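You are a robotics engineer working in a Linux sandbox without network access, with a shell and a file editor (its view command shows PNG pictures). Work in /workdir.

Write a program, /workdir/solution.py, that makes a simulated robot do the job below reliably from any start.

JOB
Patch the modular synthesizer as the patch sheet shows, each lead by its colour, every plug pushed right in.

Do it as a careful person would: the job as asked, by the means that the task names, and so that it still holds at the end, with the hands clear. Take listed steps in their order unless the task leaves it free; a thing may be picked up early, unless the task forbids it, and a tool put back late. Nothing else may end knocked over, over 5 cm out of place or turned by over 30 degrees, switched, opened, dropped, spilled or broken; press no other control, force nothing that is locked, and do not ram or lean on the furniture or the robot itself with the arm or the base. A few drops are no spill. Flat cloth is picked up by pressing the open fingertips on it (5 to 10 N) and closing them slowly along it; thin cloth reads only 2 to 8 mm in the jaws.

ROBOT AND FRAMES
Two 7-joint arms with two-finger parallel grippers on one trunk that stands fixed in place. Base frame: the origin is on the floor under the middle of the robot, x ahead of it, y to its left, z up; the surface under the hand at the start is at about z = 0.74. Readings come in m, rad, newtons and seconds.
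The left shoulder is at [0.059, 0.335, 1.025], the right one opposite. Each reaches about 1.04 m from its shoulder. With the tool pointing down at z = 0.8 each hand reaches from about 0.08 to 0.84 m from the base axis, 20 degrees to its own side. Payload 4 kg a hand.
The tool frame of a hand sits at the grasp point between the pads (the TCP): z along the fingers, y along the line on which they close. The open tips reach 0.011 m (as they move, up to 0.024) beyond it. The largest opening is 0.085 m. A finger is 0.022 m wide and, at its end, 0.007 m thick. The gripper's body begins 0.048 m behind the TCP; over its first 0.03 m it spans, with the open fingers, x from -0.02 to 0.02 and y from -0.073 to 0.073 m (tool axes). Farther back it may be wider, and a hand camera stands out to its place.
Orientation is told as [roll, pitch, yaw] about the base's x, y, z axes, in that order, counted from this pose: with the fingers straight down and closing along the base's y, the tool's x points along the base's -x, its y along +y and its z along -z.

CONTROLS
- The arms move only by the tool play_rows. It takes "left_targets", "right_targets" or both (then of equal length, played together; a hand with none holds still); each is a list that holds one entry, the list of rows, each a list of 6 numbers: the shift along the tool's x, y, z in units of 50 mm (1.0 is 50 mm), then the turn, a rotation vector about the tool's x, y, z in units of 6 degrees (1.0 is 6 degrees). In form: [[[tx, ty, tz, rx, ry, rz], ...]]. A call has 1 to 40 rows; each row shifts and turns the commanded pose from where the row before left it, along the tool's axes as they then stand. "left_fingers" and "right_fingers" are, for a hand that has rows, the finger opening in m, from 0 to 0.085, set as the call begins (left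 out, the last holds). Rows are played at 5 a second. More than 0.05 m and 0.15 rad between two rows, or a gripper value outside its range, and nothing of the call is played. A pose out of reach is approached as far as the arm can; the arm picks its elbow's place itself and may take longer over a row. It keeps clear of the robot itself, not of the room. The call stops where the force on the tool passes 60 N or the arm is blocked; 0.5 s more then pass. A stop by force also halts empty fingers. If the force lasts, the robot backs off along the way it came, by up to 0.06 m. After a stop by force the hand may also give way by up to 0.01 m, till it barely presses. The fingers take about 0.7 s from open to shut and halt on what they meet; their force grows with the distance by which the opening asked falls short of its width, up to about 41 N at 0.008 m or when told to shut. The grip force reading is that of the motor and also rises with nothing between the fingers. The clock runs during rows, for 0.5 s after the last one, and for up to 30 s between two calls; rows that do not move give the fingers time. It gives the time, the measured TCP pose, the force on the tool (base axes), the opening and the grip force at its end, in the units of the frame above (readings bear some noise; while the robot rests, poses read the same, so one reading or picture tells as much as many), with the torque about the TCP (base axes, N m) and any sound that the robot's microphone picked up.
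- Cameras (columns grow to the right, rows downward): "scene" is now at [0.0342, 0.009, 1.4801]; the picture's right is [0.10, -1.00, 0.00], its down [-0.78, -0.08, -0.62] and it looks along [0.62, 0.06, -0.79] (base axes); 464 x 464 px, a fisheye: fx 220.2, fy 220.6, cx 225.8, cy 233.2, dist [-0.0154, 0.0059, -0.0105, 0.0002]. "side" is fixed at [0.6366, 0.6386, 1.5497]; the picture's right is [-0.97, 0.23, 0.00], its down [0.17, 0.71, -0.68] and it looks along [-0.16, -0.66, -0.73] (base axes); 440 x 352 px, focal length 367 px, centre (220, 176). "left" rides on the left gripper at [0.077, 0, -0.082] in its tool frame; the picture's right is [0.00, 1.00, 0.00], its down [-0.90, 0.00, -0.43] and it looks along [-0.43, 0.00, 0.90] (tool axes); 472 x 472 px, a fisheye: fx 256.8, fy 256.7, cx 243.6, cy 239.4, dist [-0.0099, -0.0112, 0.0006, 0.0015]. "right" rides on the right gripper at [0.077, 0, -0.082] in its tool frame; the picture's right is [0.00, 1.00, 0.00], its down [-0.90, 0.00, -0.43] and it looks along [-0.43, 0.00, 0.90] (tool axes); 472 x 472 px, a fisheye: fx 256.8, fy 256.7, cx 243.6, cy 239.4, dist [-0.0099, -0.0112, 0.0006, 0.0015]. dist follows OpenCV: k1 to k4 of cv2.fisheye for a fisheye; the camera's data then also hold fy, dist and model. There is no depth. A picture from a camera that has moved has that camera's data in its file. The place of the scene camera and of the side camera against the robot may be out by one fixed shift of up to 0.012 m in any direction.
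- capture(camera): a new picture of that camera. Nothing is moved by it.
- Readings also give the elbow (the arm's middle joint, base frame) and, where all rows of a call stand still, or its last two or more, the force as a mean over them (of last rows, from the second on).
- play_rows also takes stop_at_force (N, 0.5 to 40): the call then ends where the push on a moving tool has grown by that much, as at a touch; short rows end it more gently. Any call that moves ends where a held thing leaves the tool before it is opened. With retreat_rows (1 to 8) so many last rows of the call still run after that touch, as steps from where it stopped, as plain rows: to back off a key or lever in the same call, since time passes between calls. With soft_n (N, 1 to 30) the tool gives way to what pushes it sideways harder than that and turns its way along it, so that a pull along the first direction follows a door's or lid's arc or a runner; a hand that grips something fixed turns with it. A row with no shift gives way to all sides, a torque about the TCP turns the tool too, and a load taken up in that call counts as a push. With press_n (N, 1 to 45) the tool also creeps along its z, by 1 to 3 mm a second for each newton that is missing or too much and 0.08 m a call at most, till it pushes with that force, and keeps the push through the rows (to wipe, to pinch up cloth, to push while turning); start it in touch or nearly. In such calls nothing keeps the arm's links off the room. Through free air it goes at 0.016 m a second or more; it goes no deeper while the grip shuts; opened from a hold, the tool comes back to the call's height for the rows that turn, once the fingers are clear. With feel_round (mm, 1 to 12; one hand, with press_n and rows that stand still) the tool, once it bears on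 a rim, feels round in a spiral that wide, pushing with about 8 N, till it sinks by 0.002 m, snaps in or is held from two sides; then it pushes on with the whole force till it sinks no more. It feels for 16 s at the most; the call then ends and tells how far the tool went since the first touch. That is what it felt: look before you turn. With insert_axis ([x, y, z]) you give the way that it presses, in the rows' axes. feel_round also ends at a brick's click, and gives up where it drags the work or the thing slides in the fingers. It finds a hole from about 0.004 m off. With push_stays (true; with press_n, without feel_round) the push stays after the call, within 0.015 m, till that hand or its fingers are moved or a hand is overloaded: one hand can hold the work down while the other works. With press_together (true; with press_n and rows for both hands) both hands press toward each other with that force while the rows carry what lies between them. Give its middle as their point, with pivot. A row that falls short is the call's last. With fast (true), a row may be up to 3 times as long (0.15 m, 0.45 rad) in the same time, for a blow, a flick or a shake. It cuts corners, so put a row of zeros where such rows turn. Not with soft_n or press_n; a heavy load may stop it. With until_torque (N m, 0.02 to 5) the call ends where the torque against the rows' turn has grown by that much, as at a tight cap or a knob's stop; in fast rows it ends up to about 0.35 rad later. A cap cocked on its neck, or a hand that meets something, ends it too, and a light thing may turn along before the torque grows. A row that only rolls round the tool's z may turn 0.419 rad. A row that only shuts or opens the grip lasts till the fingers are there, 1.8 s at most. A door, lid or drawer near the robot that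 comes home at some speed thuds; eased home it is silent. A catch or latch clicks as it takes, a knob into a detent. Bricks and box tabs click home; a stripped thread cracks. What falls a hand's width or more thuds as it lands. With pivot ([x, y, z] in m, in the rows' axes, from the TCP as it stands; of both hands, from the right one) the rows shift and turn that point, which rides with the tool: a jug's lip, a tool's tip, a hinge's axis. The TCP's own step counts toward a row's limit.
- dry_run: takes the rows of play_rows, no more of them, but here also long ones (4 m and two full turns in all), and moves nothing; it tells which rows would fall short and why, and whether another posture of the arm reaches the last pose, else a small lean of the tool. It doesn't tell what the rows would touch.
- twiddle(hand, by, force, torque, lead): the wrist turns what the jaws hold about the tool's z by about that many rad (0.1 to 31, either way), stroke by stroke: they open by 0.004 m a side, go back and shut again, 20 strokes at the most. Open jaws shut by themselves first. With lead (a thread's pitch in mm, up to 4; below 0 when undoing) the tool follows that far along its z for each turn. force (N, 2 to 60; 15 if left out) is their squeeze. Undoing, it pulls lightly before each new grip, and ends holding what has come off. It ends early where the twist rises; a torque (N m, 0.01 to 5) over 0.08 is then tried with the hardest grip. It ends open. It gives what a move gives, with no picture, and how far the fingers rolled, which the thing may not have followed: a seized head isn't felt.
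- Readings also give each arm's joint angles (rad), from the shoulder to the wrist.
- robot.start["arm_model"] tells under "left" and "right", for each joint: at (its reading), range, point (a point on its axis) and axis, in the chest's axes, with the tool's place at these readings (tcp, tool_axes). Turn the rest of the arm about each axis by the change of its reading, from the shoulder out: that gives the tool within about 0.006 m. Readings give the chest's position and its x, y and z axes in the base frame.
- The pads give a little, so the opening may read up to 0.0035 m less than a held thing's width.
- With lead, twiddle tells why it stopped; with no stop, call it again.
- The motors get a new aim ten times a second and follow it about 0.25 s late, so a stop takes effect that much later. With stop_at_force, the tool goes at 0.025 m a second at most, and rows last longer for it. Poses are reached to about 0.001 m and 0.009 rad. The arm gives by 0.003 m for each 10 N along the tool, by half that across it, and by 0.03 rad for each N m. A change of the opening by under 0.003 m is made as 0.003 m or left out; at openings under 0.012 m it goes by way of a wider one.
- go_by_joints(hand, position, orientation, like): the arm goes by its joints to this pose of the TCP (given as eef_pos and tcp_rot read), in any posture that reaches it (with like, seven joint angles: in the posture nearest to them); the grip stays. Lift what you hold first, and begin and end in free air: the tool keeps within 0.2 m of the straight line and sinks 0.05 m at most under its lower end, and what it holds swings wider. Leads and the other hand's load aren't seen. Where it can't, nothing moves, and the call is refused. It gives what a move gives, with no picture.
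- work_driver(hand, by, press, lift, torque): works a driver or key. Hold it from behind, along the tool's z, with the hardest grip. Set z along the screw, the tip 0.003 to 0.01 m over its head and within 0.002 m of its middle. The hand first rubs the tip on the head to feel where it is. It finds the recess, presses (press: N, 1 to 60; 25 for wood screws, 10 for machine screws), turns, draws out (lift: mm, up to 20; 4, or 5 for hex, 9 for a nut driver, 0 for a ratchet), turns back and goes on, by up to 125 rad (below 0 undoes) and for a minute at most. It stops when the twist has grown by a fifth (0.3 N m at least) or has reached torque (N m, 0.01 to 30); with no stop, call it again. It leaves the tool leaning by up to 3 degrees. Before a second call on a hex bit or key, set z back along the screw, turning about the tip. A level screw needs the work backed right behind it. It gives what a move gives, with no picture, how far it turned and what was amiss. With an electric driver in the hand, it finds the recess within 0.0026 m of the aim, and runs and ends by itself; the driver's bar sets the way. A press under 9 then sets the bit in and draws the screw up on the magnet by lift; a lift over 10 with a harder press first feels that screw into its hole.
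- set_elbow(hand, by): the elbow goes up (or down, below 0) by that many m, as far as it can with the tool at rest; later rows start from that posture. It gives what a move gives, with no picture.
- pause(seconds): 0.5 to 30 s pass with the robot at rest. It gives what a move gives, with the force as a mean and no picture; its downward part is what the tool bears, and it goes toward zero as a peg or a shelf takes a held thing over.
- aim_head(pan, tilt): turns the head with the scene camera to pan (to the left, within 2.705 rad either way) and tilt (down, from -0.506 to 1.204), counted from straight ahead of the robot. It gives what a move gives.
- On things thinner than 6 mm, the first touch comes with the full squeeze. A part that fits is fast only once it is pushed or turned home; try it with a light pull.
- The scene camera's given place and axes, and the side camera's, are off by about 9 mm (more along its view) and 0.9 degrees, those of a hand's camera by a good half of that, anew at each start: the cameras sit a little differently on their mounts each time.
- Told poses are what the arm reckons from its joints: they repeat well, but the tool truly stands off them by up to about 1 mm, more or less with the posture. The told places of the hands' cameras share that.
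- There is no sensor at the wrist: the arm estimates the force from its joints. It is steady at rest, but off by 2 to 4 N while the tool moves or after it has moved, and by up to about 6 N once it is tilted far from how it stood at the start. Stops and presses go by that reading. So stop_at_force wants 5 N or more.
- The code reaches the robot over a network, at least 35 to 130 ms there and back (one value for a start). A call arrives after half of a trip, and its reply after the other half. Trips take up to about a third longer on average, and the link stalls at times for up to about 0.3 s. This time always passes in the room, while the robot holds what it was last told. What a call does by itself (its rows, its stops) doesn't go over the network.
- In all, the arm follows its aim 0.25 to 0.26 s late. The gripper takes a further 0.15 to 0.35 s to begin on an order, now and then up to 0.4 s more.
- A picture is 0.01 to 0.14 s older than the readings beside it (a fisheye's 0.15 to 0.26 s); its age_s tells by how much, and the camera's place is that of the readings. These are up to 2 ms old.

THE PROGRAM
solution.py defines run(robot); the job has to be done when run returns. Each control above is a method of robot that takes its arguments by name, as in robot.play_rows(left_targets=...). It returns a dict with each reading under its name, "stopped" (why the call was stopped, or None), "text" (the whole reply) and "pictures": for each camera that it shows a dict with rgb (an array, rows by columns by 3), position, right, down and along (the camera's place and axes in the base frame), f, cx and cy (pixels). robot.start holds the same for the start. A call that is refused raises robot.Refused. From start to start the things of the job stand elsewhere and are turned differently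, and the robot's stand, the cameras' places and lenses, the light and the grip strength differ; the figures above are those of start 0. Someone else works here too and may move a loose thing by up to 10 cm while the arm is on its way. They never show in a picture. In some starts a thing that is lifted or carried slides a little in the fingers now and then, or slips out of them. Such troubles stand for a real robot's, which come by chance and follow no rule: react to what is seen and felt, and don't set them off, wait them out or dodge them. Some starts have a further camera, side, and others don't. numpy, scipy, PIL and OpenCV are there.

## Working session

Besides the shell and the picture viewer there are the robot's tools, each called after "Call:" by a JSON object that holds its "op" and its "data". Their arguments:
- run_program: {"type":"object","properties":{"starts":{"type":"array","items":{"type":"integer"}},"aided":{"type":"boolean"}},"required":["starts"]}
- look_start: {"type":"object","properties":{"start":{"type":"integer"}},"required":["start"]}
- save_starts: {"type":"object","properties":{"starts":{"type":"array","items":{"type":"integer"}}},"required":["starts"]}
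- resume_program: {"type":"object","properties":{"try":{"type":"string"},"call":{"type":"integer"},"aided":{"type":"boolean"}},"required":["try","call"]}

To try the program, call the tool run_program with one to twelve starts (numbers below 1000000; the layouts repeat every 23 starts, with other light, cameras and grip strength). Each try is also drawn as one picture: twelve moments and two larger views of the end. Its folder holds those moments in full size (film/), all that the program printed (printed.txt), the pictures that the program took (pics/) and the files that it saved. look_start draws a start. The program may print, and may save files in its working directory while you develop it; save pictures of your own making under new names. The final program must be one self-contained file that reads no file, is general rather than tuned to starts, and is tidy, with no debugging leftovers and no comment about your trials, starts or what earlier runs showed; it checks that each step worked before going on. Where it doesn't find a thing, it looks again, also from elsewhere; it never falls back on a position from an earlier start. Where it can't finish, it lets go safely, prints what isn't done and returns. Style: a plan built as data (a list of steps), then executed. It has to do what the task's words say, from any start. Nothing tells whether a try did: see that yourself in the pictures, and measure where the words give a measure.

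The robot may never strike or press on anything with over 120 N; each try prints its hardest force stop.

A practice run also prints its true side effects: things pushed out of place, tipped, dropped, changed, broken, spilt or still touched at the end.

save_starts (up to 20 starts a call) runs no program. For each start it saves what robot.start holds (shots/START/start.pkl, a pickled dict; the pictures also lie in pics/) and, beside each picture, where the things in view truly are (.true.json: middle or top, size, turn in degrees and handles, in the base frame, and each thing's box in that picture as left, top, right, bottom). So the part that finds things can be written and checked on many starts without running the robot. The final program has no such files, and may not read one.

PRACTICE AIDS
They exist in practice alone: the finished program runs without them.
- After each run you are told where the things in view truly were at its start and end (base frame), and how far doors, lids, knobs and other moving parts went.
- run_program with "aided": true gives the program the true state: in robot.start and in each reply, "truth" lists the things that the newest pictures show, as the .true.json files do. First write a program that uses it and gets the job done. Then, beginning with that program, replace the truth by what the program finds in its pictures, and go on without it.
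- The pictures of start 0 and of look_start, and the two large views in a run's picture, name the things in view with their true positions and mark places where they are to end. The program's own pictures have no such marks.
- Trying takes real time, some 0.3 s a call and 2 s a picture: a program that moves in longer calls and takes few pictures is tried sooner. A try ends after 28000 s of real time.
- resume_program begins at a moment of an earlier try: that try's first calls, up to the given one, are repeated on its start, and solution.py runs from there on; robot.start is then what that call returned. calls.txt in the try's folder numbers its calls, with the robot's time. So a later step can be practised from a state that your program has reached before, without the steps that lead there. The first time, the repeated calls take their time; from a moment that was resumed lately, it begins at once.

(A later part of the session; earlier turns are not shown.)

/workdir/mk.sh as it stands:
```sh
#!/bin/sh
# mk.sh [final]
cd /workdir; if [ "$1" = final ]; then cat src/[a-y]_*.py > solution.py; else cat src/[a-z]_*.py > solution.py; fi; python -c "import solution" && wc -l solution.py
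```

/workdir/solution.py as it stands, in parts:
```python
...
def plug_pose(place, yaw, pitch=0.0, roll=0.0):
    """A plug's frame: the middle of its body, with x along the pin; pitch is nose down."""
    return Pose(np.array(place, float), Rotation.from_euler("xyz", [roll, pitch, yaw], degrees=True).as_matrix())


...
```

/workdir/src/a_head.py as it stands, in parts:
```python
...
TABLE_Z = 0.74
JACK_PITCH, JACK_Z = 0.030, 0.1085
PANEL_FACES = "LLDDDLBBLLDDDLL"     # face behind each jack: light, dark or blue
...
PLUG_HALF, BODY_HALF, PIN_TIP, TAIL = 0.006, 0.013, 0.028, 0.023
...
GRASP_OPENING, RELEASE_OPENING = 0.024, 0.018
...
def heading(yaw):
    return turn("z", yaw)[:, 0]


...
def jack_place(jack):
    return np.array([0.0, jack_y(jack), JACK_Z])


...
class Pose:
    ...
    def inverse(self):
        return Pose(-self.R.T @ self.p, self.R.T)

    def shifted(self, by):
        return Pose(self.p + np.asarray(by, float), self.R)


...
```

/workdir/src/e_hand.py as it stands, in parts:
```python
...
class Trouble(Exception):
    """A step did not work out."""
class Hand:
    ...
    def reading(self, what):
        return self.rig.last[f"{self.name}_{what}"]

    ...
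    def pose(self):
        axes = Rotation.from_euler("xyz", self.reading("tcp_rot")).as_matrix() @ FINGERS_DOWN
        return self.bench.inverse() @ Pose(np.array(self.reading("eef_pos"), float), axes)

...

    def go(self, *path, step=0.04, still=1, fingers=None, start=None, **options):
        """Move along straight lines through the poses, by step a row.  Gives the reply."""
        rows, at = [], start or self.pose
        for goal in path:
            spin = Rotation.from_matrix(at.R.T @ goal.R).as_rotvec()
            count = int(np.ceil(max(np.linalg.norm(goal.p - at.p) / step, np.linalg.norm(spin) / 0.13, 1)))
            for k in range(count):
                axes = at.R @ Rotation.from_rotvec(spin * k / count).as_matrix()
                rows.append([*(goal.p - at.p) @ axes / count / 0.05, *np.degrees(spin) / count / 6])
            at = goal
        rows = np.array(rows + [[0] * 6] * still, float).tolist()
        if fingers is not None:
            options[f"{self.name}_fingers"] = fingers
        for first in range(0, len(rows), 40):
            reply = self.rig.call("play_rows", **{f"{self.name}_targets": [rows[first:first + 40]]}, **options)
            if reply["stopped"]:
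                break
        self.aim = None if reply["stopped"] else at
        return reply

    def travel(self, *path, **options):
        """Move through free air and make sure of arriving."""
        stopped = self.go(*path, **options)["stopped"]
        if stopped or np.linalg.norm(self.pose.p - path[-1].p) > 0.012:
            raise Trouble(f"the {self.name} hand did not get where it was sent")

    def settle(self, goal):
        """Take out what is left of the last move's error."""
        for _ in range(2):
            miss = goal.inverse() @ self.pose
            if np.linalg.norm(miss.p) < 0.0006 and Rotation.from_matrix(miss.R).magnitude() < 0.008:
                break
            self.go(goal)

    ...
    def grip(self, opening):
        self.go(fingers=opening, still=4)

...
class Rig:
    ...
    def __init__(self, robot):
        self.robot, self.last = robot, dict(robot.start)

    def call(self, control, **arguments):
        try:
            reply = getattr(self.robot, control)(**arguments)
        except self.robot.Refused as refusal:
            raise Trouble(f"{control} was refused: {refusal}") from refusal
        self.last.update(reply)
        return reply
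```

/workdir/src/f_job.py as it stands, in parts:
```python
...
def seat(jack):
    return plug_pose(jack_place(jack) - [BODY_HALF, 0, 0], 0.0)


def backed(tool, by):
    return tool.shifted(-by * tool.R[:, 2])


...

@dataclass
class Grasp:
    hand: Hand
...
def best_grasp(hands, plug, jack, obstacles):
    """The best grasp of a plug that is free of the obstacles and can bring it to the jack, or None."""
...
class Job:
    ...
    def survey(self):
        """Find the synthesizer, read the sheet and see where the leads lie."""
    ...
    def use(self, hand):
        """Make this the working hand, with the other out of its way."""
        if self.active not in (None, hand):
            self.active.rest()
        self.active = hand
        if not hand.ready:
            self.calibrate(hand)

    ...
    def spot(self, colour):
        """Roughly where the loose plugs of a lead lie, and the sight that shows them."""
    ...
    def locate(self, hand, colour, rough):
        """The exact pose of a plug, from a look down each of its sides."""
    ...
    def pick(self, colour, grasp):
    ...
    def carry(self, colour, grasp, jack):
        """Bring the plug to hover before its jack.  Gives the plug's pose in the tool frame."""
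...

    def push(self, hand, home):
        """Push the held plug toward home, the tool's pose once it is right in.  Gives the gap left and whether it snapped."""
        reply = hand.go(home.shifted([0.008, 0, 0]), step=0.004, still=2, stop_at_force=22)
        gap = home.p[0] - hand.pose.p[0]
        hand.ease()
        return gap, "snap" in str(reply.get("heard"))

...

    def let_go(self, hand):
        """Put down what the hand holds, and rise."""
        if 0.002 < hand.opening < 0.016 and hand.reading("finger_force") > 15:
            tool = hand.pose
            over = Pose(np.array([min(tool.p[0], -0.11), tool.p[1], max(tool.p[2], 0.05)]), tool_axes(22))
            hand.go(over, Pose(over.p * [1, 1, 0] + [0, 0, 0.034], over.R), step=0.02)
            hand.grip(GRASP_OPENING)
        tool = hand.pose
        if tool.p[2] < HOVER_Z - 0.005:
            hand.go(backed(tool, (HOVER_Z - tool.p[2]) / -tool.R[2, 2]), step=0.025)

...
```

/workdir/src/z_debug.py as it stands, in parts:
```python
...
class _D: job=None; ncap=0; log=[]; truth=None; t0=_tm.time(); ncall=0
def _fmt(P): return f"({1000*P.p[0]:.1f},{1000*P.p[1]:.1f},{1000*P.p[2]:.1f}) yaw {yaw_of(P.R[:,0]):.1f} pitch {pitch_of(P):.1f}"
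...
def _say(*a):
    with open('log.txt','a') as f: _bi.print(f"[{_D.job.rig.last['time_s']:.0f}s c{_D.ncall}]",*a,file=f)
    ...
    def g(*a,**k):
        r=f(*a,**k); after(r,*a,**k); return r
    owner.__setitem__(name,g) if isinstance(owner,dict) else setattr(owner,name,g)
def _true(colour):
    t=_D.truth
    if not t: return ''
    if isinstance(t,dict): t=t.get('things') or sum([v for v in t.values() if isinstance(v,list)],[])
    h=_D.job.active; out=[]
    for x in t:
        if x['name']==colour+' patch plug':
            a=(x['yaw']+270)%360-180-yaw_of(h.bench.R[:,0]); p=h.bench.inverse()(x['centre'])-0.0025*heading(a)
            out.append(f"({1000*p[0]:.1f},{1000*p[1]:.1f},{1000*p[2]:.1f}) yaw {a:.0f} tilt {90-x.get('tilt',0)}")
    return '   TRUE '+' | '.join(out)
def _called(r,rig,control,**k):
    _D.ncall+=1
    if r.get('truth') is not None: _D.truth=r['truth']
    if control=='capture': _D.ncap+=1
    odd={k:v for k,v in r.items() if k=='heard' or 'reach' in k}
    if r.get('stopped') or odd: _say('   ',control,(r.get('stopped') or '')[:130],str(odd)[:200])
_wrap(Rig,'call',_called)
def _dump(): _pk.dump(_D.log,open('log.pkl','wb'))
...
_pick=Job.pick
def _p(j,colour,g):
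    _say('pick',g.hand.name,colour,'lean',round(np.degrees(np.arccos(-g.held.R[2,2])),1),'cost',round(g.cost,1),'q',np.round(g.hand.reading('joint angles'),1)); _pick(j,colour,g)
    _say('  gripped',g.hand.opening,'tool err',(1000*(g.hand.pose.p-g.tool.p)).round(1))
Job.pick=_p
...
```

```bash
cd /workdir && for k in 0 23 46 69 92 115; do echo == $k; grep -E "TRIAL|  F |end exp" runs/016_start$k/log.txt | sed -E 's/^\[[^]]*\] +//; s/ yaw / y/g; s/ pitch / p/; s/ tilt / t/; s/ +/ /g' | awk '/^TRIAL/{if(l)print l; print; l=""; next} /^F/{l=$0; next} {l=l " " $0} END{print l}' | cut -c1-200; done; sed -n '/TRIAL/,$p' runs/016_start0/log.txt | head -14 | cut -c1-170
```

```text
== 0
TRIAL 0 0 0 0 exp (-33.9,149.4,109.4) y-0.2 p-0.0 ['(-34.9,149.1,109.0) y0 t0']
F 22 off [-1.2 -0.1 -0.2] [-21.7, 4.3, 3.7] snap False ['(-14.9,150.1,108.0) y0 t1'] end exp (-14.6,149.9,107.8) y0.3 p-0.3 ['(-14.9,150.1,108.0) y0 t0']
TRIAL 0 0 2 0 exp (-34.1,150.1,109.3) y-0.0 p2.1 ['(-34.9,150.1,109.0) y0 t2']
F 32 off [-0.2 0.3 -1.1] [-32.5, 5.6, 4.9] snap False ['(-14.9,150.1,109.0) y0 t2'] end exp (-14.1,150.3,107.8) y-0.3 p1.8 ['(-14.9,150.1,108.0) y0 t0']
TRIAL 0 0 4 0 exp (-34.8,150.0,109.6) y-0.2 p4.0 ['(-35.9,150.1,110.0) y0 t3']
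F 32 off [-5.2 0.1 -0.9] [-5.6, 1.4, 2.2] None True ['(-20.9,150.1,109.0) y0 t4'] end exp (-19.0,150.3,109.2) y-0.1 p6.2 ['(-20.9,150.1,109.0) y0 t4']
TRIAL 0 0 7 0 exp (-33.9,149.9,112.0) y-0.2 p6.9 ['(-34.9,150.1,112.0) y0 t5']
F 32 off [-6.7 -0.1 -1.4] [-7.3, 3.2, 0.9] None True ['(-21.9,150.1,110.0) y0 t6'] end exp (-20.4,150.2,110.3) y0.1 p9.4 ['(-21.9,150.1,110.0) y0 t6']
TRIAL 0 0 10 0 exp (-33.7,150.1,113.0) y0.1 p10.2 ['(-34.9,150.1,113.0) y0 t7']
F 32 off [-8.2 -0. -1.4] [-6.0, 2.0, 1.2] None True ['(-22.9,150.1,112.0) y0 t10'] end exp (-21.8,150.2,111.7) y0.0 p12.6 ['(-22.9,150.1,112.0) y0 t10']
TRIAL 0 0 15 0 exp (-32.9,149.7,115.8) y-0.0 p14.9 ['(-33.9,150.1,116.0) y0 t12']
F 32 off [-9.8 -0.3 -1.6] [-7.5, 1.6, 1.9] None True ['(-23.9,150.1,114.0) y0 t15'] end exp (-22.9,149.9,114.0) y-0.0 p17.7 ['(-23.9,150.1,114.0) y0 t15']
== 23
TRIAL 0 0 0 0 exp (-33.9,150.0,108.5) y-0.3 p-0.0 ['(-34.1,149.3,109.0) y-0 t0']
F 22 off [-1.1 -0.3 -0.8] [-2.5, -0.3, -0.2] snap True ['(-14.1,149.3,108.0) y-0 t1'] end exp (-14.4,149.8,107.5) y0.1 p0.9 ['(-14.1,149.3,108.0) y-0 t1']
TRIAL 0 0 -2 0 exp (-34.1,149.5,108.0) y0.1 p-2.1 ['(-34.1,149.3,109.0) y-0 t-2']
F 14 off [-1. -0.1 -0.8] [-0.6, -1.1, -1.5] snap True ['(-14.1,149.3,108.0) y-0 t-1'] end exp (-14.3,149.9,106.6) y-0.2 p-1.1 ['(-14.1,149.3,108.0) y-0 t-1']
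TRIAL 0 0 -4 0 exp (-32.6,149.4,105.8) y-0.1 p-3.8 ['(-33.1,149.3,107.0) y-0 t-4']
F 32 off [-4.5 -0.3 -0.3] [-0.8, 0.0, -0.6] None True ['(-18.1,149.2,107.0) y1 t-3'] end exp (-17.9,149.9,106.0) y0.3 p-2.7 ['(-18.1,149.2,107.0) y1 t-3']
TRIAL 0 0 -7 0 exp (-33.7,150.0,104.0) y0.2 p-7.3 ['(-33.1,149.3,105.0) y-0 t-7']
F 32 off [-7.8 -0.4 -0.1] [-5.5, -2.1, 1.3] None True ['(-21.1,149.3,106.0) y-0 t-6'] end exp (-21.1,149.7,104.7) y-0.1 p-5.5 ['(-21.1,149.3,106.0) y-0 t-6']
TRIAL 0 0 -10 0 exp (-33.4,150.0,103.2) y-0.3 p-10.0 ['(-33.1,149.3,104.0) y-0 t-8']
F 32 off [-9.6 -0.8 -0.7] [-0.1, -0.5, -0.8] None True ['(-22.1,149.3,104.0) y-0 t-10'] end exp (-22.2,149.4,103.0) y0.2 p-9.9 ['(-22.1,149.3,104.0) y-0 t-10']
TRIAL 0 0 0 0 exp (-34.2,150.2,108.7) y0.1 p0.4 ['(-34.1,150.3,109.0) y-0 t3']
F 32 off [-1.1 -0.3 -0.7] [-30.8, 2.1, 6.0] snap False ['(-14.1,149.3,108.0) y-0 t1'] end exp (-14.3,149.6,107.1) y0.2 p-0.2 ['(-14.1,149.3,108.0) y-0 t-1']
== 46
TRIAL 0 0 0 0 exp (-33.7,149.7,108.5) y-0.2 p-0.0 ['(-32.7,150.7,109.0) y0 t0']
F 14 off [-2.8 0.1 -0.7] [4.7, -3.0, -1.1] snap True ['(-14.7,150.7,108.0) y0 t0'] end exp (-15.7,150.1,107.8) y0.4 p-0.3 ['(-14.7,150.7,108.0) y0 t0']
TRIAL 0 0.7 0 0 exp (-34.2,150.7,108.8) y0.0 p-0.1 ['(-33.7,150.7,109.0) y0 t0']
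F 14 off [-2.8 0.2 -1.2] [5.4, -4.0, -1.6] snap True ['(-14.7,150.7,108.0) y0 t0'] end exp (-15.8,150.1,108.0) y0.5 p0.1 ['(-14.7,150.7,108.0) y0 t0']
TRIAL 0 1.4 0 0 exp (-34.1,150.7,109.6) y0.1 p0.4 ['(-33.7,151.7,110.0) y0 t1']
F 14 off [-2.4 0.1 -1.9] [6.4, -3.3, -4.5] snap True ['(-14.7,150.7,108.0) y0 t0'] end exp (-15.3,150.2,108.0) y0.3 p-0.1 ['(-14.7,150.7,108.0) y0 t0']
TRIAL 0 2.1 0 0 exp (-34.5,149.5,110.9) y-0.2 p-0.0 ['(-33.7,149.7,111.0) y0 t1']
F 14 off [-1.9 -0. -2.3] [4.4, -3.6, -3.7] snap True ['(-14.7,150.7,108.0) y0 t1'] end exp (-14.9,150.1,108.3) y0.3 p0.2 ['(-14.7,150.7,108.0) y0 t1']
TRIAL 0 2.8 0 0 exp (-34.0,149.9,111.9) y-0.2 p-0.0 ['(-32.7,150.7,112.0) y0 t1']
F 22 off [-1.3 -0. -2.5] [-3.0, -2.6, -0.4] snap True ['(-13.7,150.7,109.0) y0 t2'] end exp (-14.5,150.1,108.7) y0.3 p0.5 ['(-13.7,150.7,109.0) y0 t2']
TRIAL 0 0 0 0 exp (-33.5,149.9,108.4) y0.1 p-0.0 ['(-32.7,150.7,108.0) y0 t1']
F 22 off [-1.6 0.3 0.1] [-19.3, 1.7, 6.7] snap False ['(-13.7,150.7,109.0) y0 t2'] end exp (-14.5,150.6,108.2) y-0.0 p-0.4 ['(-13.7,150.7,108.0) y0 t1']
== 69
TRIAL 0 0 0 0 exp (-34.2,149.6,108.3) y-0.1 p0.4 ['(-32.9,150.1,108.0) y-0 t0']
F 22 off [-1.3 -0.3 0.6] [-1.1, 0.7, -2.5] snap True ['(-12.9,150.0,108.0) y-0 t1'] end exp (-14.8,149.9,108.9) y0.0 p1.2 ['(-12.9,150.0,108.0) y-0 t1']
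TRIAL 0 -0.7 0 0 exp (-33.9,150.0,107.8) y0.0 p0.1 ['(-31.9,150.1,107.0) y-0 t0']
F 32 off [-1.4 0.2 0.9] [-4.8, -0.2, 1.6] snap True ['(-12.9,150.0,108.0) y-0 t0'] end exp (-14.7,150.3,108.6) y-0.3 p0.9 ['(-12.9,150.0,108.0) y-0 t0']
TRIAL 0 -1.4 0 0 exp (-34.1,149.6,107.4) y0.3 p-0.2 ['(-32.9,150.0,107.0) y1 t-1']
F 22 off [-1.6 -0.5 1.3] [-2.8, -0.8, -0.8] snap True ['(-12.9,150.0,108.0) y-0 t0'] end exp (-14.9,149.9,108.3) y0.1 p0.6 ['(-12.9,150.0,108.0) y-0 t0']
TRIAL 0 -2.1 0 0 exp (-33.7,150.5,106.4) y-0.4 p-0.2 ['(-31.9,151.1,106.0) y-0 t-1']
F 32 off [-1. -0.1 1.4] [-4.6, 1.5, -1.2] snap True ['(-12.9,150.0,107.0) y-0 t-2'] end exp (-14.5,149.9,107.6) y-0.4 p1.2 ['(-12.9,150.0,107.0) y-0 t-2']
TRIAL 0 -2.8 0 0 exp (-34.8,149.7,106.4) y-0.1 p0.2 ['(-33.9,150.1,106.0) y-0 t-3']
F 32 off [-4.1 -0.1 1.2] [-2.9, -0.3, -1.3] None True ['(-15.9,150.0,107.0) y-0 t-3'] end exp (-17.5,150.0,106.7) y0.1 p1.0 ['(-15.9,150.0,107.0) y-0 t-3']
TRIAL 0 0 0 0 exp (-33.9,149.8,109.0) y0.2 p-0.3 ['(-31.9,150.1,109.0) y-0 t-4']
F 22 off [-1. -0.2 -1.3] [-22.4, 0.8, -1.8] snap False ['(-12.9,150.0,107.0) y-0 t-2'] end exp (-14.9,150.0,106.6) y-0.0 p0.1 ['(-12.9,150.0,107.0) y-0 t-4']
== 92
TRIAL 0.7 0 0 0 exp (-33.8,150.5,108.2) y0.3 p0.1 ['(-34.5,150.6,108.0) y-0 t0']
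F 14 off [-1.6 -0.3 -0.6] [6.2, -2.2, 0.7] snap True ['(-15.5,150.6,108.0) y-0 t0'] end exp (-14.5,150.2,107.9) y-0.2 p-0.1 ['(-15.5,150.6,108.0) y-0 t0']
TRIAL 1.4 0 0 0 exp (-33.8,151.8,108.7) y-0.1 p-0.1 ['(-34.5,152.6,109.0) y-0 t0']
F 22 off [-0.9 -1.4 -0.2] [-16.9, -3.3, 5.2] snap False ['(-14.5,150.6,108.0) y-0 t1'] end exp (-14.2,150.2,107.6) y-0.1 p-0.3 ['(-14.5,150.6,108.0) y-0 t-1']
TRIAL 2.1 0 0 0 exp (-33.5,152.4,108.5) y-0.1 p0.3 ['(-34.5,152.6,108.0) y-0 t0']
F 14 off [-2.8 -1.7 -0.8] [5.0, -3.4, 1.6] snap True ['(-16.5,150.6,108.0) y-0 t0'] end exp (-15.7,150.2,107.7) y-0.3 p-0.1 ['(-16.5,150.6,108.0) y-0 t0']
TRIAL -0.7 0 0 0 exp (-34.0,148.6,109.1) y0.1 p-0.2 ['(-34.5,149.6,109.0) y-0 t0']
F 14 off [-1.8 0.7 -0.3] [5.0, 0.5, 0.6] snap True ['(-15.5,150.6,108.0) y-0 t0'] end exp (-14.8,150.1,108.2) y0.3 p0.2 ['(-15.5,150.6,108.0) y-0 t0']
TRIAL -1.4 0 0 0 exp (-34.3,148.6,108.7) y0.0 p0.3 ['(-34.5,149.6,109.0) y-0 t0']
F 22 off [-0.6 1.5 -0.2] [-1.8, 0.6, 2.4] snap True ['(-14.5,150.6,108.0) y-0 t1'] end exp (-13.9,150.2,108.1) y0.1 p0.9 ['(-14.5,150.6,108.0) y-0 t1']
TRIAL -2.1 0 0 0 exp (-34.3,147.7,108.6) y-0.0 p-0.1 ['(-34.5,148.6,109.0) y-0 t0']
F 32 off [-6.4 -1.7 -3.4] [-0.2, -2.4, 2.2] None True ['(-29.5,146.6,105.0) y-0 t-9'] end exp (-20.0,146.2,104.8) y-0.4 p1.7 ['(-29.5,147.6,105.0) y-0 t-9']
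== 115
TRIAL 0 0 0 0 exp (-33.5,150.2,108.3) y0.2 p-0.1 ['(-33.9,150.5,109.0) y-0 t0']
F 14 off [-1.6 -0.5 -0.5] [7.4, -1.3, -2.7] snap True ['(-14.9,149.5,108.0) y-0 t0'] end exp (-14.7,149.4,108.0) y-0.2 p0.1 ['(-14.9,149.5,108.0) y-0 t0']
TRIAL 0 0 0 2 exp (-34.2,148.9,108.4) y2.0 p-0.2 ['(-34.9,148.4,109.0) y2 t0']
F 14 off [-2.1 0. -0.8] [6.1, -2.0, -1.5] snap True ['(-14.9,148.4,108.0) y2 t0'] end exp (-15.0,149.0,107.7) y1.6 p-0.0 ['(-14.9,148.4,108.0) y2 t0']
TRIAL 0 0 0 4 exp (-34.1,147.8,108.7) y3.7 p-0.0 ['(-33.9,148.4,109.0) y4 t0']
F 32 off [-6.4 -0.2 -0.7] [-4.2, -0.5, -0.1] None True ['(-19.9,147.3,108.0) y4 t0'] end exp (-19.4,147.8,107.8) y4.0 p0.1 ['(-19.9,147.3,108.0) y4 t0']
TRIAL 0 0 0 7 exp (-33.5,146.8,108.1) y7.0 p-0.0 ['(-33.9,147.2,108.0) y7 t0']
F 32 off [-7.4 -0.2 0.2] [-4.4, -1.8, 1.8] None True ['(-20.9,146.2,109.0) y7 t1'] end exp (-20.8,146.6,108.5) y6.8 p1.4 ['(-20.9,146.2,109.0) y7 t1']
TRIAL 0 0 0 10 exp (-34.2,145.3,109.3) y9.9 p0.1 ['(-33.9,145.1,110.0) y10 t0']
F 32 off [-9.5 -0.2 -0.8] [-3.8, -1.4, -0.5] None True ['(-21.9,145.1,108.0) y10 t0'] end exp (-22.2,145.0,107.6) y10.2 p0.3 ['(-21.9,145.1,108.0) y10 t0']
TRIAL 0 0 0 0 exp (-34.0,149.7,108.9) y0.2 p0.3 ['(-33.9,149.5,109.0) y-0 t0']
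F 14 off [-0.2 -0.4 -0.4] [0.9, -1.6, -0.8] snap True ['(-13.9,149.5,108.0) y-0 t0'] end exp (-13.5,149.6,108.0) y-0.1 p0.7 ['(-13.9,149.5,108.0) y-0 t0']
[68s c35] TRIAL 0 0 0 0 exp (-33.9,149.4,109.4) yaw -0.2 pitch -0.0 ['(-34.9,149.1,109.0) yaw 0 tilt 0']
[70s c36]     play_rows stopped in row 6 (left hand): the force on the tool changed by as much as was asked; the commanded pose now lies on the row's line {}
[70s c36]   F 7 off [-7.5  0.6 -0.5] [-2.4, 1.3, -2.1] None True ['(-20.9,150.1,108.0) yaw 0 tilt 0']
[71s c37]     play_rows stopped in row 4 (left hand): the force on the tool changed by as much as was asked; the commanded pose now lies on the row's line {}
[71s c37]   F 14 off [-4.  -0.  -0.5] [-1.0, 0.7, -3.0] None True ['(-17.9,150.1,108.0) yaw 0 tilt 0']
[73s c38]     play_rows  {'heard': 'snap'}
[73s c38]   F 22 off [-1.2 -0.1 -0.2] [-21.7, 4.3, 3.7] snap False ['(-14.9,150.1,108.0) yaw 0 tilt 1']
[74s c40]   end exp (-14.6,149.9,107.8) yaw 0.3 pitch -0.3 ['(-14.9,150.1,108.0) yaw 0 tilt 0']
[76s c41]     play_rows  {'heard': 'pop'}
[78s c44] TRIAL 0 0 2 0 exp (-34.1,150.1,109.3) yaw -0.0 pitch 2.1 ['(-34.9,150.1,109.0) yaw 0 tilt 2']
[80s c45]     play_rows stopped in row 5 (left hand): the force on the tool changed by as much as was asked; the commanded pose now lies on the row's line {}
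[80s c45]   F 7 off [-9.2  0.3 -0.5] [0.5, 1.6, -1.1] None True ['(-22.9,150.1,109.0) yaw 0 tilt 2']
[81s c46]     play_rows stopped in row 4 (left hand): the force on the tool changed by as much as was asked; the commanded pose now lies on the row's line {}
[81s c46]   F 14 off [-7.2 -0.1 -0.5] [-1.9, 0.9, -0.8] None True ['(-20.9,150.1,109.0) yaw 0 tilt 2']
```

```bash
cd /workdir && python - <<'E'
s=open('src/a_head.py').read()
s=s.replace('JACK_PITCH, JACK_Z = 0.030, 0.1085','JACK_PITCH, JACK_Z, JACK_NUT = 0.030, 0.108, 0.0015')
open('src/a_head.py','w').write(s)
s=open('src/e_hand.py').read()
s=s.replace('def go(self, *path, step=0.04, still=1,','def go(self, *path, step=0.04, spin_step=0.13, still=1,').replace('np.linalg.norm(spin) / 0.13','np.linalg.norm(spin) / spin_step')
s=s.replace('''        self.last.update(reply)
        return reply''','''        self.last.update(reply)
        self.sounds += str(reply.get("heard") or "").replace(",", " ").split()
        return reply''').replace('self.robot, self.last = robot, dict(robot.start)','self.robot, self.last, self.sounds = robot, dict(robot.start), []')
open('src/e_hand.py','w').write(s)
s=open('src/f_job.py').read()
s=s.replace('jack_place(jack) - [BODY_HALF, 0, 0], 0.0)','jack_place(jack) - [BODY_HALF + JACK_NUT, 0, 0], 0.0)')
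old=s[s.index('    def push(self'):s.index('    def let_go')]
new='''    def find_hole(self, hand, home):
        """Tap lightly with the pin, at the jack and then round it, till the pin goes in."""
        for left, up in TAPS:
            aim = home.shifted([0, left / 1000, up / 1000])
            before = aim.shifted([BODY_HALF - PIN_TIP - 0.005, 0, 0])
            hand.travel(before, step=0.02)
            hand.settle(before)
            hand.go(aim.shifted([-0.003, 0, 0]), step=0.004, still=2, stop_at_force=7)
            if home.p[0] - hand.pose.p[0] < 0.0105:
                return True
            hand.go(Pose(np.r_[before.p[0], hand.pose.p[1:]], home.R), step=0.01, still=0)
        return False

    def push_home(self, hand, jack):
        """Push the plug in till it snaps, rocking it up and down if it binds."""
        heard, rocked = len(self.rig.sounds), 0
        for rock in (0, -5, 5, -10, 10, -14):
            tool = hand.pose
            about = plug_pose(jack_place(jack), 0.0)
            path = [about @ plug_pose(np.zeros(3), 0.0, angle) @ about.inverse() @ tool
                    for angle in np.linspace(0, rock - rocked, 2 + abs(rock - rocked) // 2)[1:]]
            hand.go(*path, still=3, press_n=22, insert_axis=tool.R[0].tolist())
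            rocked = rock
            if "snap" in self.rig.sounds[heard:]:
                return True
        return False

    def insert(self, hand, colour, held, jack):
        home = seat(jack) @ plug_pose(np.zeros(3), 0.0, -0.7) @ held.inverse()
        if not self.find_hole(hand, home):
            raise Trouble(f"the {colour} plug does not find its jack")
        if not self.push_home(hand, jack):
            hand.go(hand.pose.shifted([-0.02, 0, 0]), step=0.005)
            raise Trouble(f"the {colour} plug does not go right in")
        hand.grip(RELEASE_OPENING)
        hand.travel(backed(hand.pose, 0.06), step=0.025, still=2)

'''
s=s.replace(old,new)
s=s.replace('''@dataclass
class Step:''','''TAPS = ((0, 0), (0, -3), (0, 3), (0, -6), (0, 6), (2.5, -1.5), (-2.5, -1.5), (2.5, 1.5), (-2.5, 1.5), (0, -9), (0, 9))


@dataclass
class Step:''')
open('src/f_job.py','w').write(s)
s=open('src/z_debug.py').read()
import re
s=re.sub(r"_wrap\(Job,'push'.*\n","",s)
s=s.replace("if r.get('stopped') or odd: _say('   ',control,(r.get('stopped') or '')[:130],str(odd)[:200])",
"""h=_D.job.active
    if r.get('stopped') or odd or 'press_n' in k: _say('   ',control[:4],'press' if 'press_n' in k else '',(r.get('stopped') or '').replace('the force on the tool changed by as much as was asked','F').split(';')[0][11:110],odd or '',_fmt(h.pose@_D.held) if h and _D.held else '',h and h.reading('wrist_force'),h and h.reading('wrist_torque'),_true(_D.colour,80))""")
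s=s.replace("ncall=0","ncall=0; held=None; colour=''").replace("def _true(colour):","def _true(colour,zmin=-9):").replace("            out.append(f","            if 1000*p[2]>zmin: out.append(f")
s=s.replace("def _p(j,colour,g):\n","def _p(j,colour,g):\n    _D.held=g.held; _D.colour=colour\n")
open('src/z_debug.py','w').write(s)
E
cat > exp1.py <<'E'

import os
def run(robot):
    k=int(os.getcwd().split('start')[-1])//23
    job=Job(robot); job.survey()
    hand=job.hands[0]; job.use(hand)
    plugs=job.spot('red'); rough=max(plugs[:2],key=lambda p:p.pose.p[1]).pose
    grasp=best_grasp([hand],job.locate(hand,'red',rough),2,job.obstacles)
    job.pick('red',grasp); held=job.carry('red',grasp,2)
    T=[[(0,0,0),(0,0,5),(0,0,-5),(0,0,10),(0,0,-10)],
       [(0,0,-8),(0,0,8),(0,-3,0),(0,4.5,0),(0,-6,-6)],
       [(0,1.5,4),(0,-1.5,-4),(0,0,14),(0,0,-14),(3,0,0)]][k%3]
    for dy,dz,pitch in T:
        t=[x for x in things(_D.truth) if x['name']=='red patch plug' and x['centre'][2]>0.82][0]
        tp=(90-t['tilt'])*(1 if abs(t['yaw']+90)<90 else -1)
        true=plug_pose(hand.bench.inverse()(t['centre'])-0.0025*heading(0),0,tp)
        held=hand.pose.inverse()@true; held.p[1]=0; _D.held=held
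        tip=Pose(np.array([PIN_TIP,0,0]),np.eye(3))
        home=plug_pose(seat(2).p+[PIN_TIP,dy/1000,dz/1000],0,pitch)@tip.inverse()@held.inverse()
        _say('TRIAL',dy,dz,pitch,'held',_fmt(grasp.held.inverse()@held))
        ok=job.find_hole(hand,home) and job.push_home(hand,2)
        _say('RESULT',ok)
        hand.go(hand.pose.shifted([-0.025,0,0]),step=0.005)
    _dump()
def things(t):
    if isinstance(t,dict): t=t.get('things') or sum([v for v in t.values() if isinstance(v,list)],[])
    return t or []
E
./mk.sh && cat exp1.py >> solution.py
```

```text
1040 solution.py
```

Call:
{"op": "run_program", "data": {"starts": [0,23,46], "aided": true}}

```text
start 0: the program ran to its end; ended at 230 s after 187 calls; force stops 0; side effects: patch red a is still touched; picture: runs/017_start0/film.png
truly, at the start (base frame, m): yellow patch lead middle [0.436, 0.32, 0.742]; yellow patch plug middle [0.546, 0.339, 0.746], turned -94.0 degrees; yellow patch plug middle [0.541, 0.285, 0.746], turned -94.0 degrees; green patch lead middle [0.528, 0.168, 0.743]; green patch plug middle [0.632, 0.206, 0.746], turned -84.0 degrees; green patch plug middle [0.638, 0.153, 0.746], turned -84.0 degrees; red patch lead middle [0.468, 0.091, 0.743]; red patch plug middle [0.579, 0.095, 0.746], turned -101.0 degrees; red patch plug middle [0.568, 0.043, 0.746], turned -103.0 degrees; white patch lead middle [0.557, 0.026, 0.744]; white patch plug middle [0.659, 0.082, 0.746], turned -74.0 degrees; white patch plug middle [0.661, 0.028, 0.746], turned -73.0 degrees; blue patch lead middle [0.558, -0.048, 0.744]; blue patch plug middle [0.661, -0.032, 0.746], turned -96.0 degrees; blue patch plug middle [0.668, -0.085, 0.746], turned -97.0 degrees; orange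 patch lead middle [0.591, -0.342, 0.743]
truly, at the end (base frame, m): yellow patch lead middle [0.436, 0.32, 0.742]; yellow patch plug middle [0.546, 0.339, 0.746], turned -94.0 degrees; yellow patch plug middle [0.541, 0.285, 0.746], turned -94.0 degrees; green patch lead middle [0.528, 0.168, 0.743]; green patch plug middle [0.632, 0.206, 0.746], turned -84.0 degrees; green patch plug middle [0.638, 0.153, 0.746], turned -84.0 degrees; red patch lead middle [0.544, 0.168, 0.779]; red patch plug middle [0.646, 0.17, 0.853], turned -90.0 degrees; red patch plug middle [0.572, 0.038, 0.747], turned -163.0 degrees; white patch lead middle [0.557, 0.026, 0.744]; white patch plug middle [0.659, 0.082, 0.746], turned -74.0 degrees; white patch plug middle [0.661, 0.028, 0.746], turned -73.0 degrees; blue patch lead middle [0.558, -0.048, 0.744]; blue patch plug middle [0.661, -0.032, 0.746], turned -96.0 degrees; blue patch plug middle [0.668, -0.085, 0.746], turned -97.0 degrees; orange patch lead middle [0.591, -0.342, 0.743]

start 23: the program ran to its end; ended at 246 s after 189 calls; force stops 0; side effects: patch red a is still touched; picture: runs/017_start23/film.png
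truly, at the start (base frame, m): yellow patch lead middle [0.436, 0.32, 0.742]; yellow patch plug middle [0.546, 0.339, 0.746], turned -94.0 degrees; yellow patch plug middle [0.541, 0.285, 0.746], turned -94.0 degrees; green patch lead middle [0.528, 0.168, 0.743]; green patch plug middle [0.632, 0.206, 0.746], turned -84.0 degrees; green patch plug middle [0.638, 0.153, 0.746], turned -84.0 degrees; red patch lead middle [0.468, 0.091, 0.743]; red patch plug middle [0.579, 0.095, 0.746], turned -101.0 degrees; red patch plug middle [0.568, 0.043, 0.746], turned -103.0 degrees; white patch lead middle [0.557, 0.026, 0.744]; white patch plug middle [0.659, 0.082, 0.746], turned -74.0 degrees; white patch plug middle [0.661, 0.028, 0.746], turned -73.0 degrees; blue patch lead middle [0.558, -0.048, 0.744]; blue patch plug middle [0.661, -0.032, 0.746], turned -96.0 degrees; blue patch plug middle [0.668, -0.085, 0.746], turned -97.0 degrees; orange patch lead middle [0.591, -0.342, 0.743]
truly, at the end (base frame, m): yellow patch lead middle [0.436, 0.32, 0.742]; yellow patch plug middle [0.546, 0.339, 0.746], turned -94.0 degrees; yellow patch plug middle [0.541, 0.285, 0.746], turned -94.0 degrees; green patch lead middle [0.528, 0.168, 0.743]; green patch plug middle [0.632, 0.206, 0.746], turned -84.0 degrees; green patch plug middle [0.638, 0.153, 0.746], turned -84.0 degrees; red patch lead middle [0.561, 0.158, 0.777]; red patch plug middle [0.675, 0.17, 0.846], turned -90.0 degrees; red patch plug middle [0.587, 0.028, 0.747], turned -154.0 degrees; white patch lead middle [0.557, 0.026, 0.743]; white patch plug middle [0.659, 0.082, 0.746], turned -74.0 degrees; white patch plug middle [0.661, 0.026, 0.746], turned -71.0 degrees; blue patch lead middle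 [0.558, -0.048, 0.744]; blue patch plug middle [0.661, -0.032, 0.746], turned -96.0 degrees; blue patch plug middle [0.668, -0.085, 0.746], turned -97.0 degrees; orange patch lead middle [0.591, -0.342, 0.743]

start 46: the program ran to its end; ended at 251 s after 196 calls; force stops 0; side effects: patch red a is still touched; picture: runs/017_start46/film.png
truly, at the start (base frame, m): yellow patch lead middle [0.436, 0.32, 0.742]; yellow patch plug middle [0.546, 0.339, 0.746], turned -94.0 degrees; yellow patch plug middle [0.541, 0.285, 0.746], turned -94.0 degrees; green patch lead middle [0.528, 0.168, 0.743]; green patch plug middle [0.632, 0.206, 0.746], turned -84.0 degrees; green patch plug middle [0.638, 0.153, 0.746], turned -84.0 degrees; red patch lead middle [0.468, 0.091, 0.743]; red patch plug middle [0.579, 0.095, 0.746], turned -101.0 degrees; red patch plug middle [0.568, 0.043, 0.746], turned -103.0 degrees; white patch lead middle [0.557, 0.026, 0.744]; white patch plug middle [0.659, 0.082, 0.746], turned -74.0 degrees; white patch plug middle [0.661, 0.028, 0.746], turned -73.0 degrees; blue patch lead middle [0.558, -0.048, 0.744]; blue patch plug middle [0.661, -0.032, 0.746], turned -96.0 degrees; blue patch plug middle [0.668, -0.085, 0.746], turned -97.0 degrees; orange patch lead middle [0.591, -0.342, 0.743]
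truly, at the end (base frame, m): yellow patch lead middle [0.436, 0.32, 0.742]; yellow patch plug middle [0.546, 0.339, 0.746], turned -94.0 degrees; yellow patch plug middle [0.541, 0.285, 0.746], turned -94.0 degrees; green patch lead middle [0.528, 0.168, 0.743]; green patch plug middle [0.632, 0.206, 0.746], turned -84.0 degrees; green patch plug middle [0.638, 0.153, 0.746], turned -84.0 degrees; red patch lead middle [0.541, 0.165, 0.782]; red patch plug middle [0.645, 0.173, 0.857], turned -90.0 degrees; red patch plug middle [0.574, 0.036, 0.748], turned -156.0 degrees; white patch lead middle [0.557, 0.026, 0.744]; white patch plug middle [0.659, 0.082, 0.746], turned -74.0 degrees; white patch plug middle [0.661, 0.028, 0.746], turned -73.0 degrees; blue patch lead middle [0.558, -0.048, 0.744]; blue patch plug middle [0.661, -0.032, 0.746], turned -96.0 degrees; blue patch plug middle [0.668, -0.085, 0.746], turned -97.0 degrees; orange patch lead middle [0.591, -0.342, 0.743]
```

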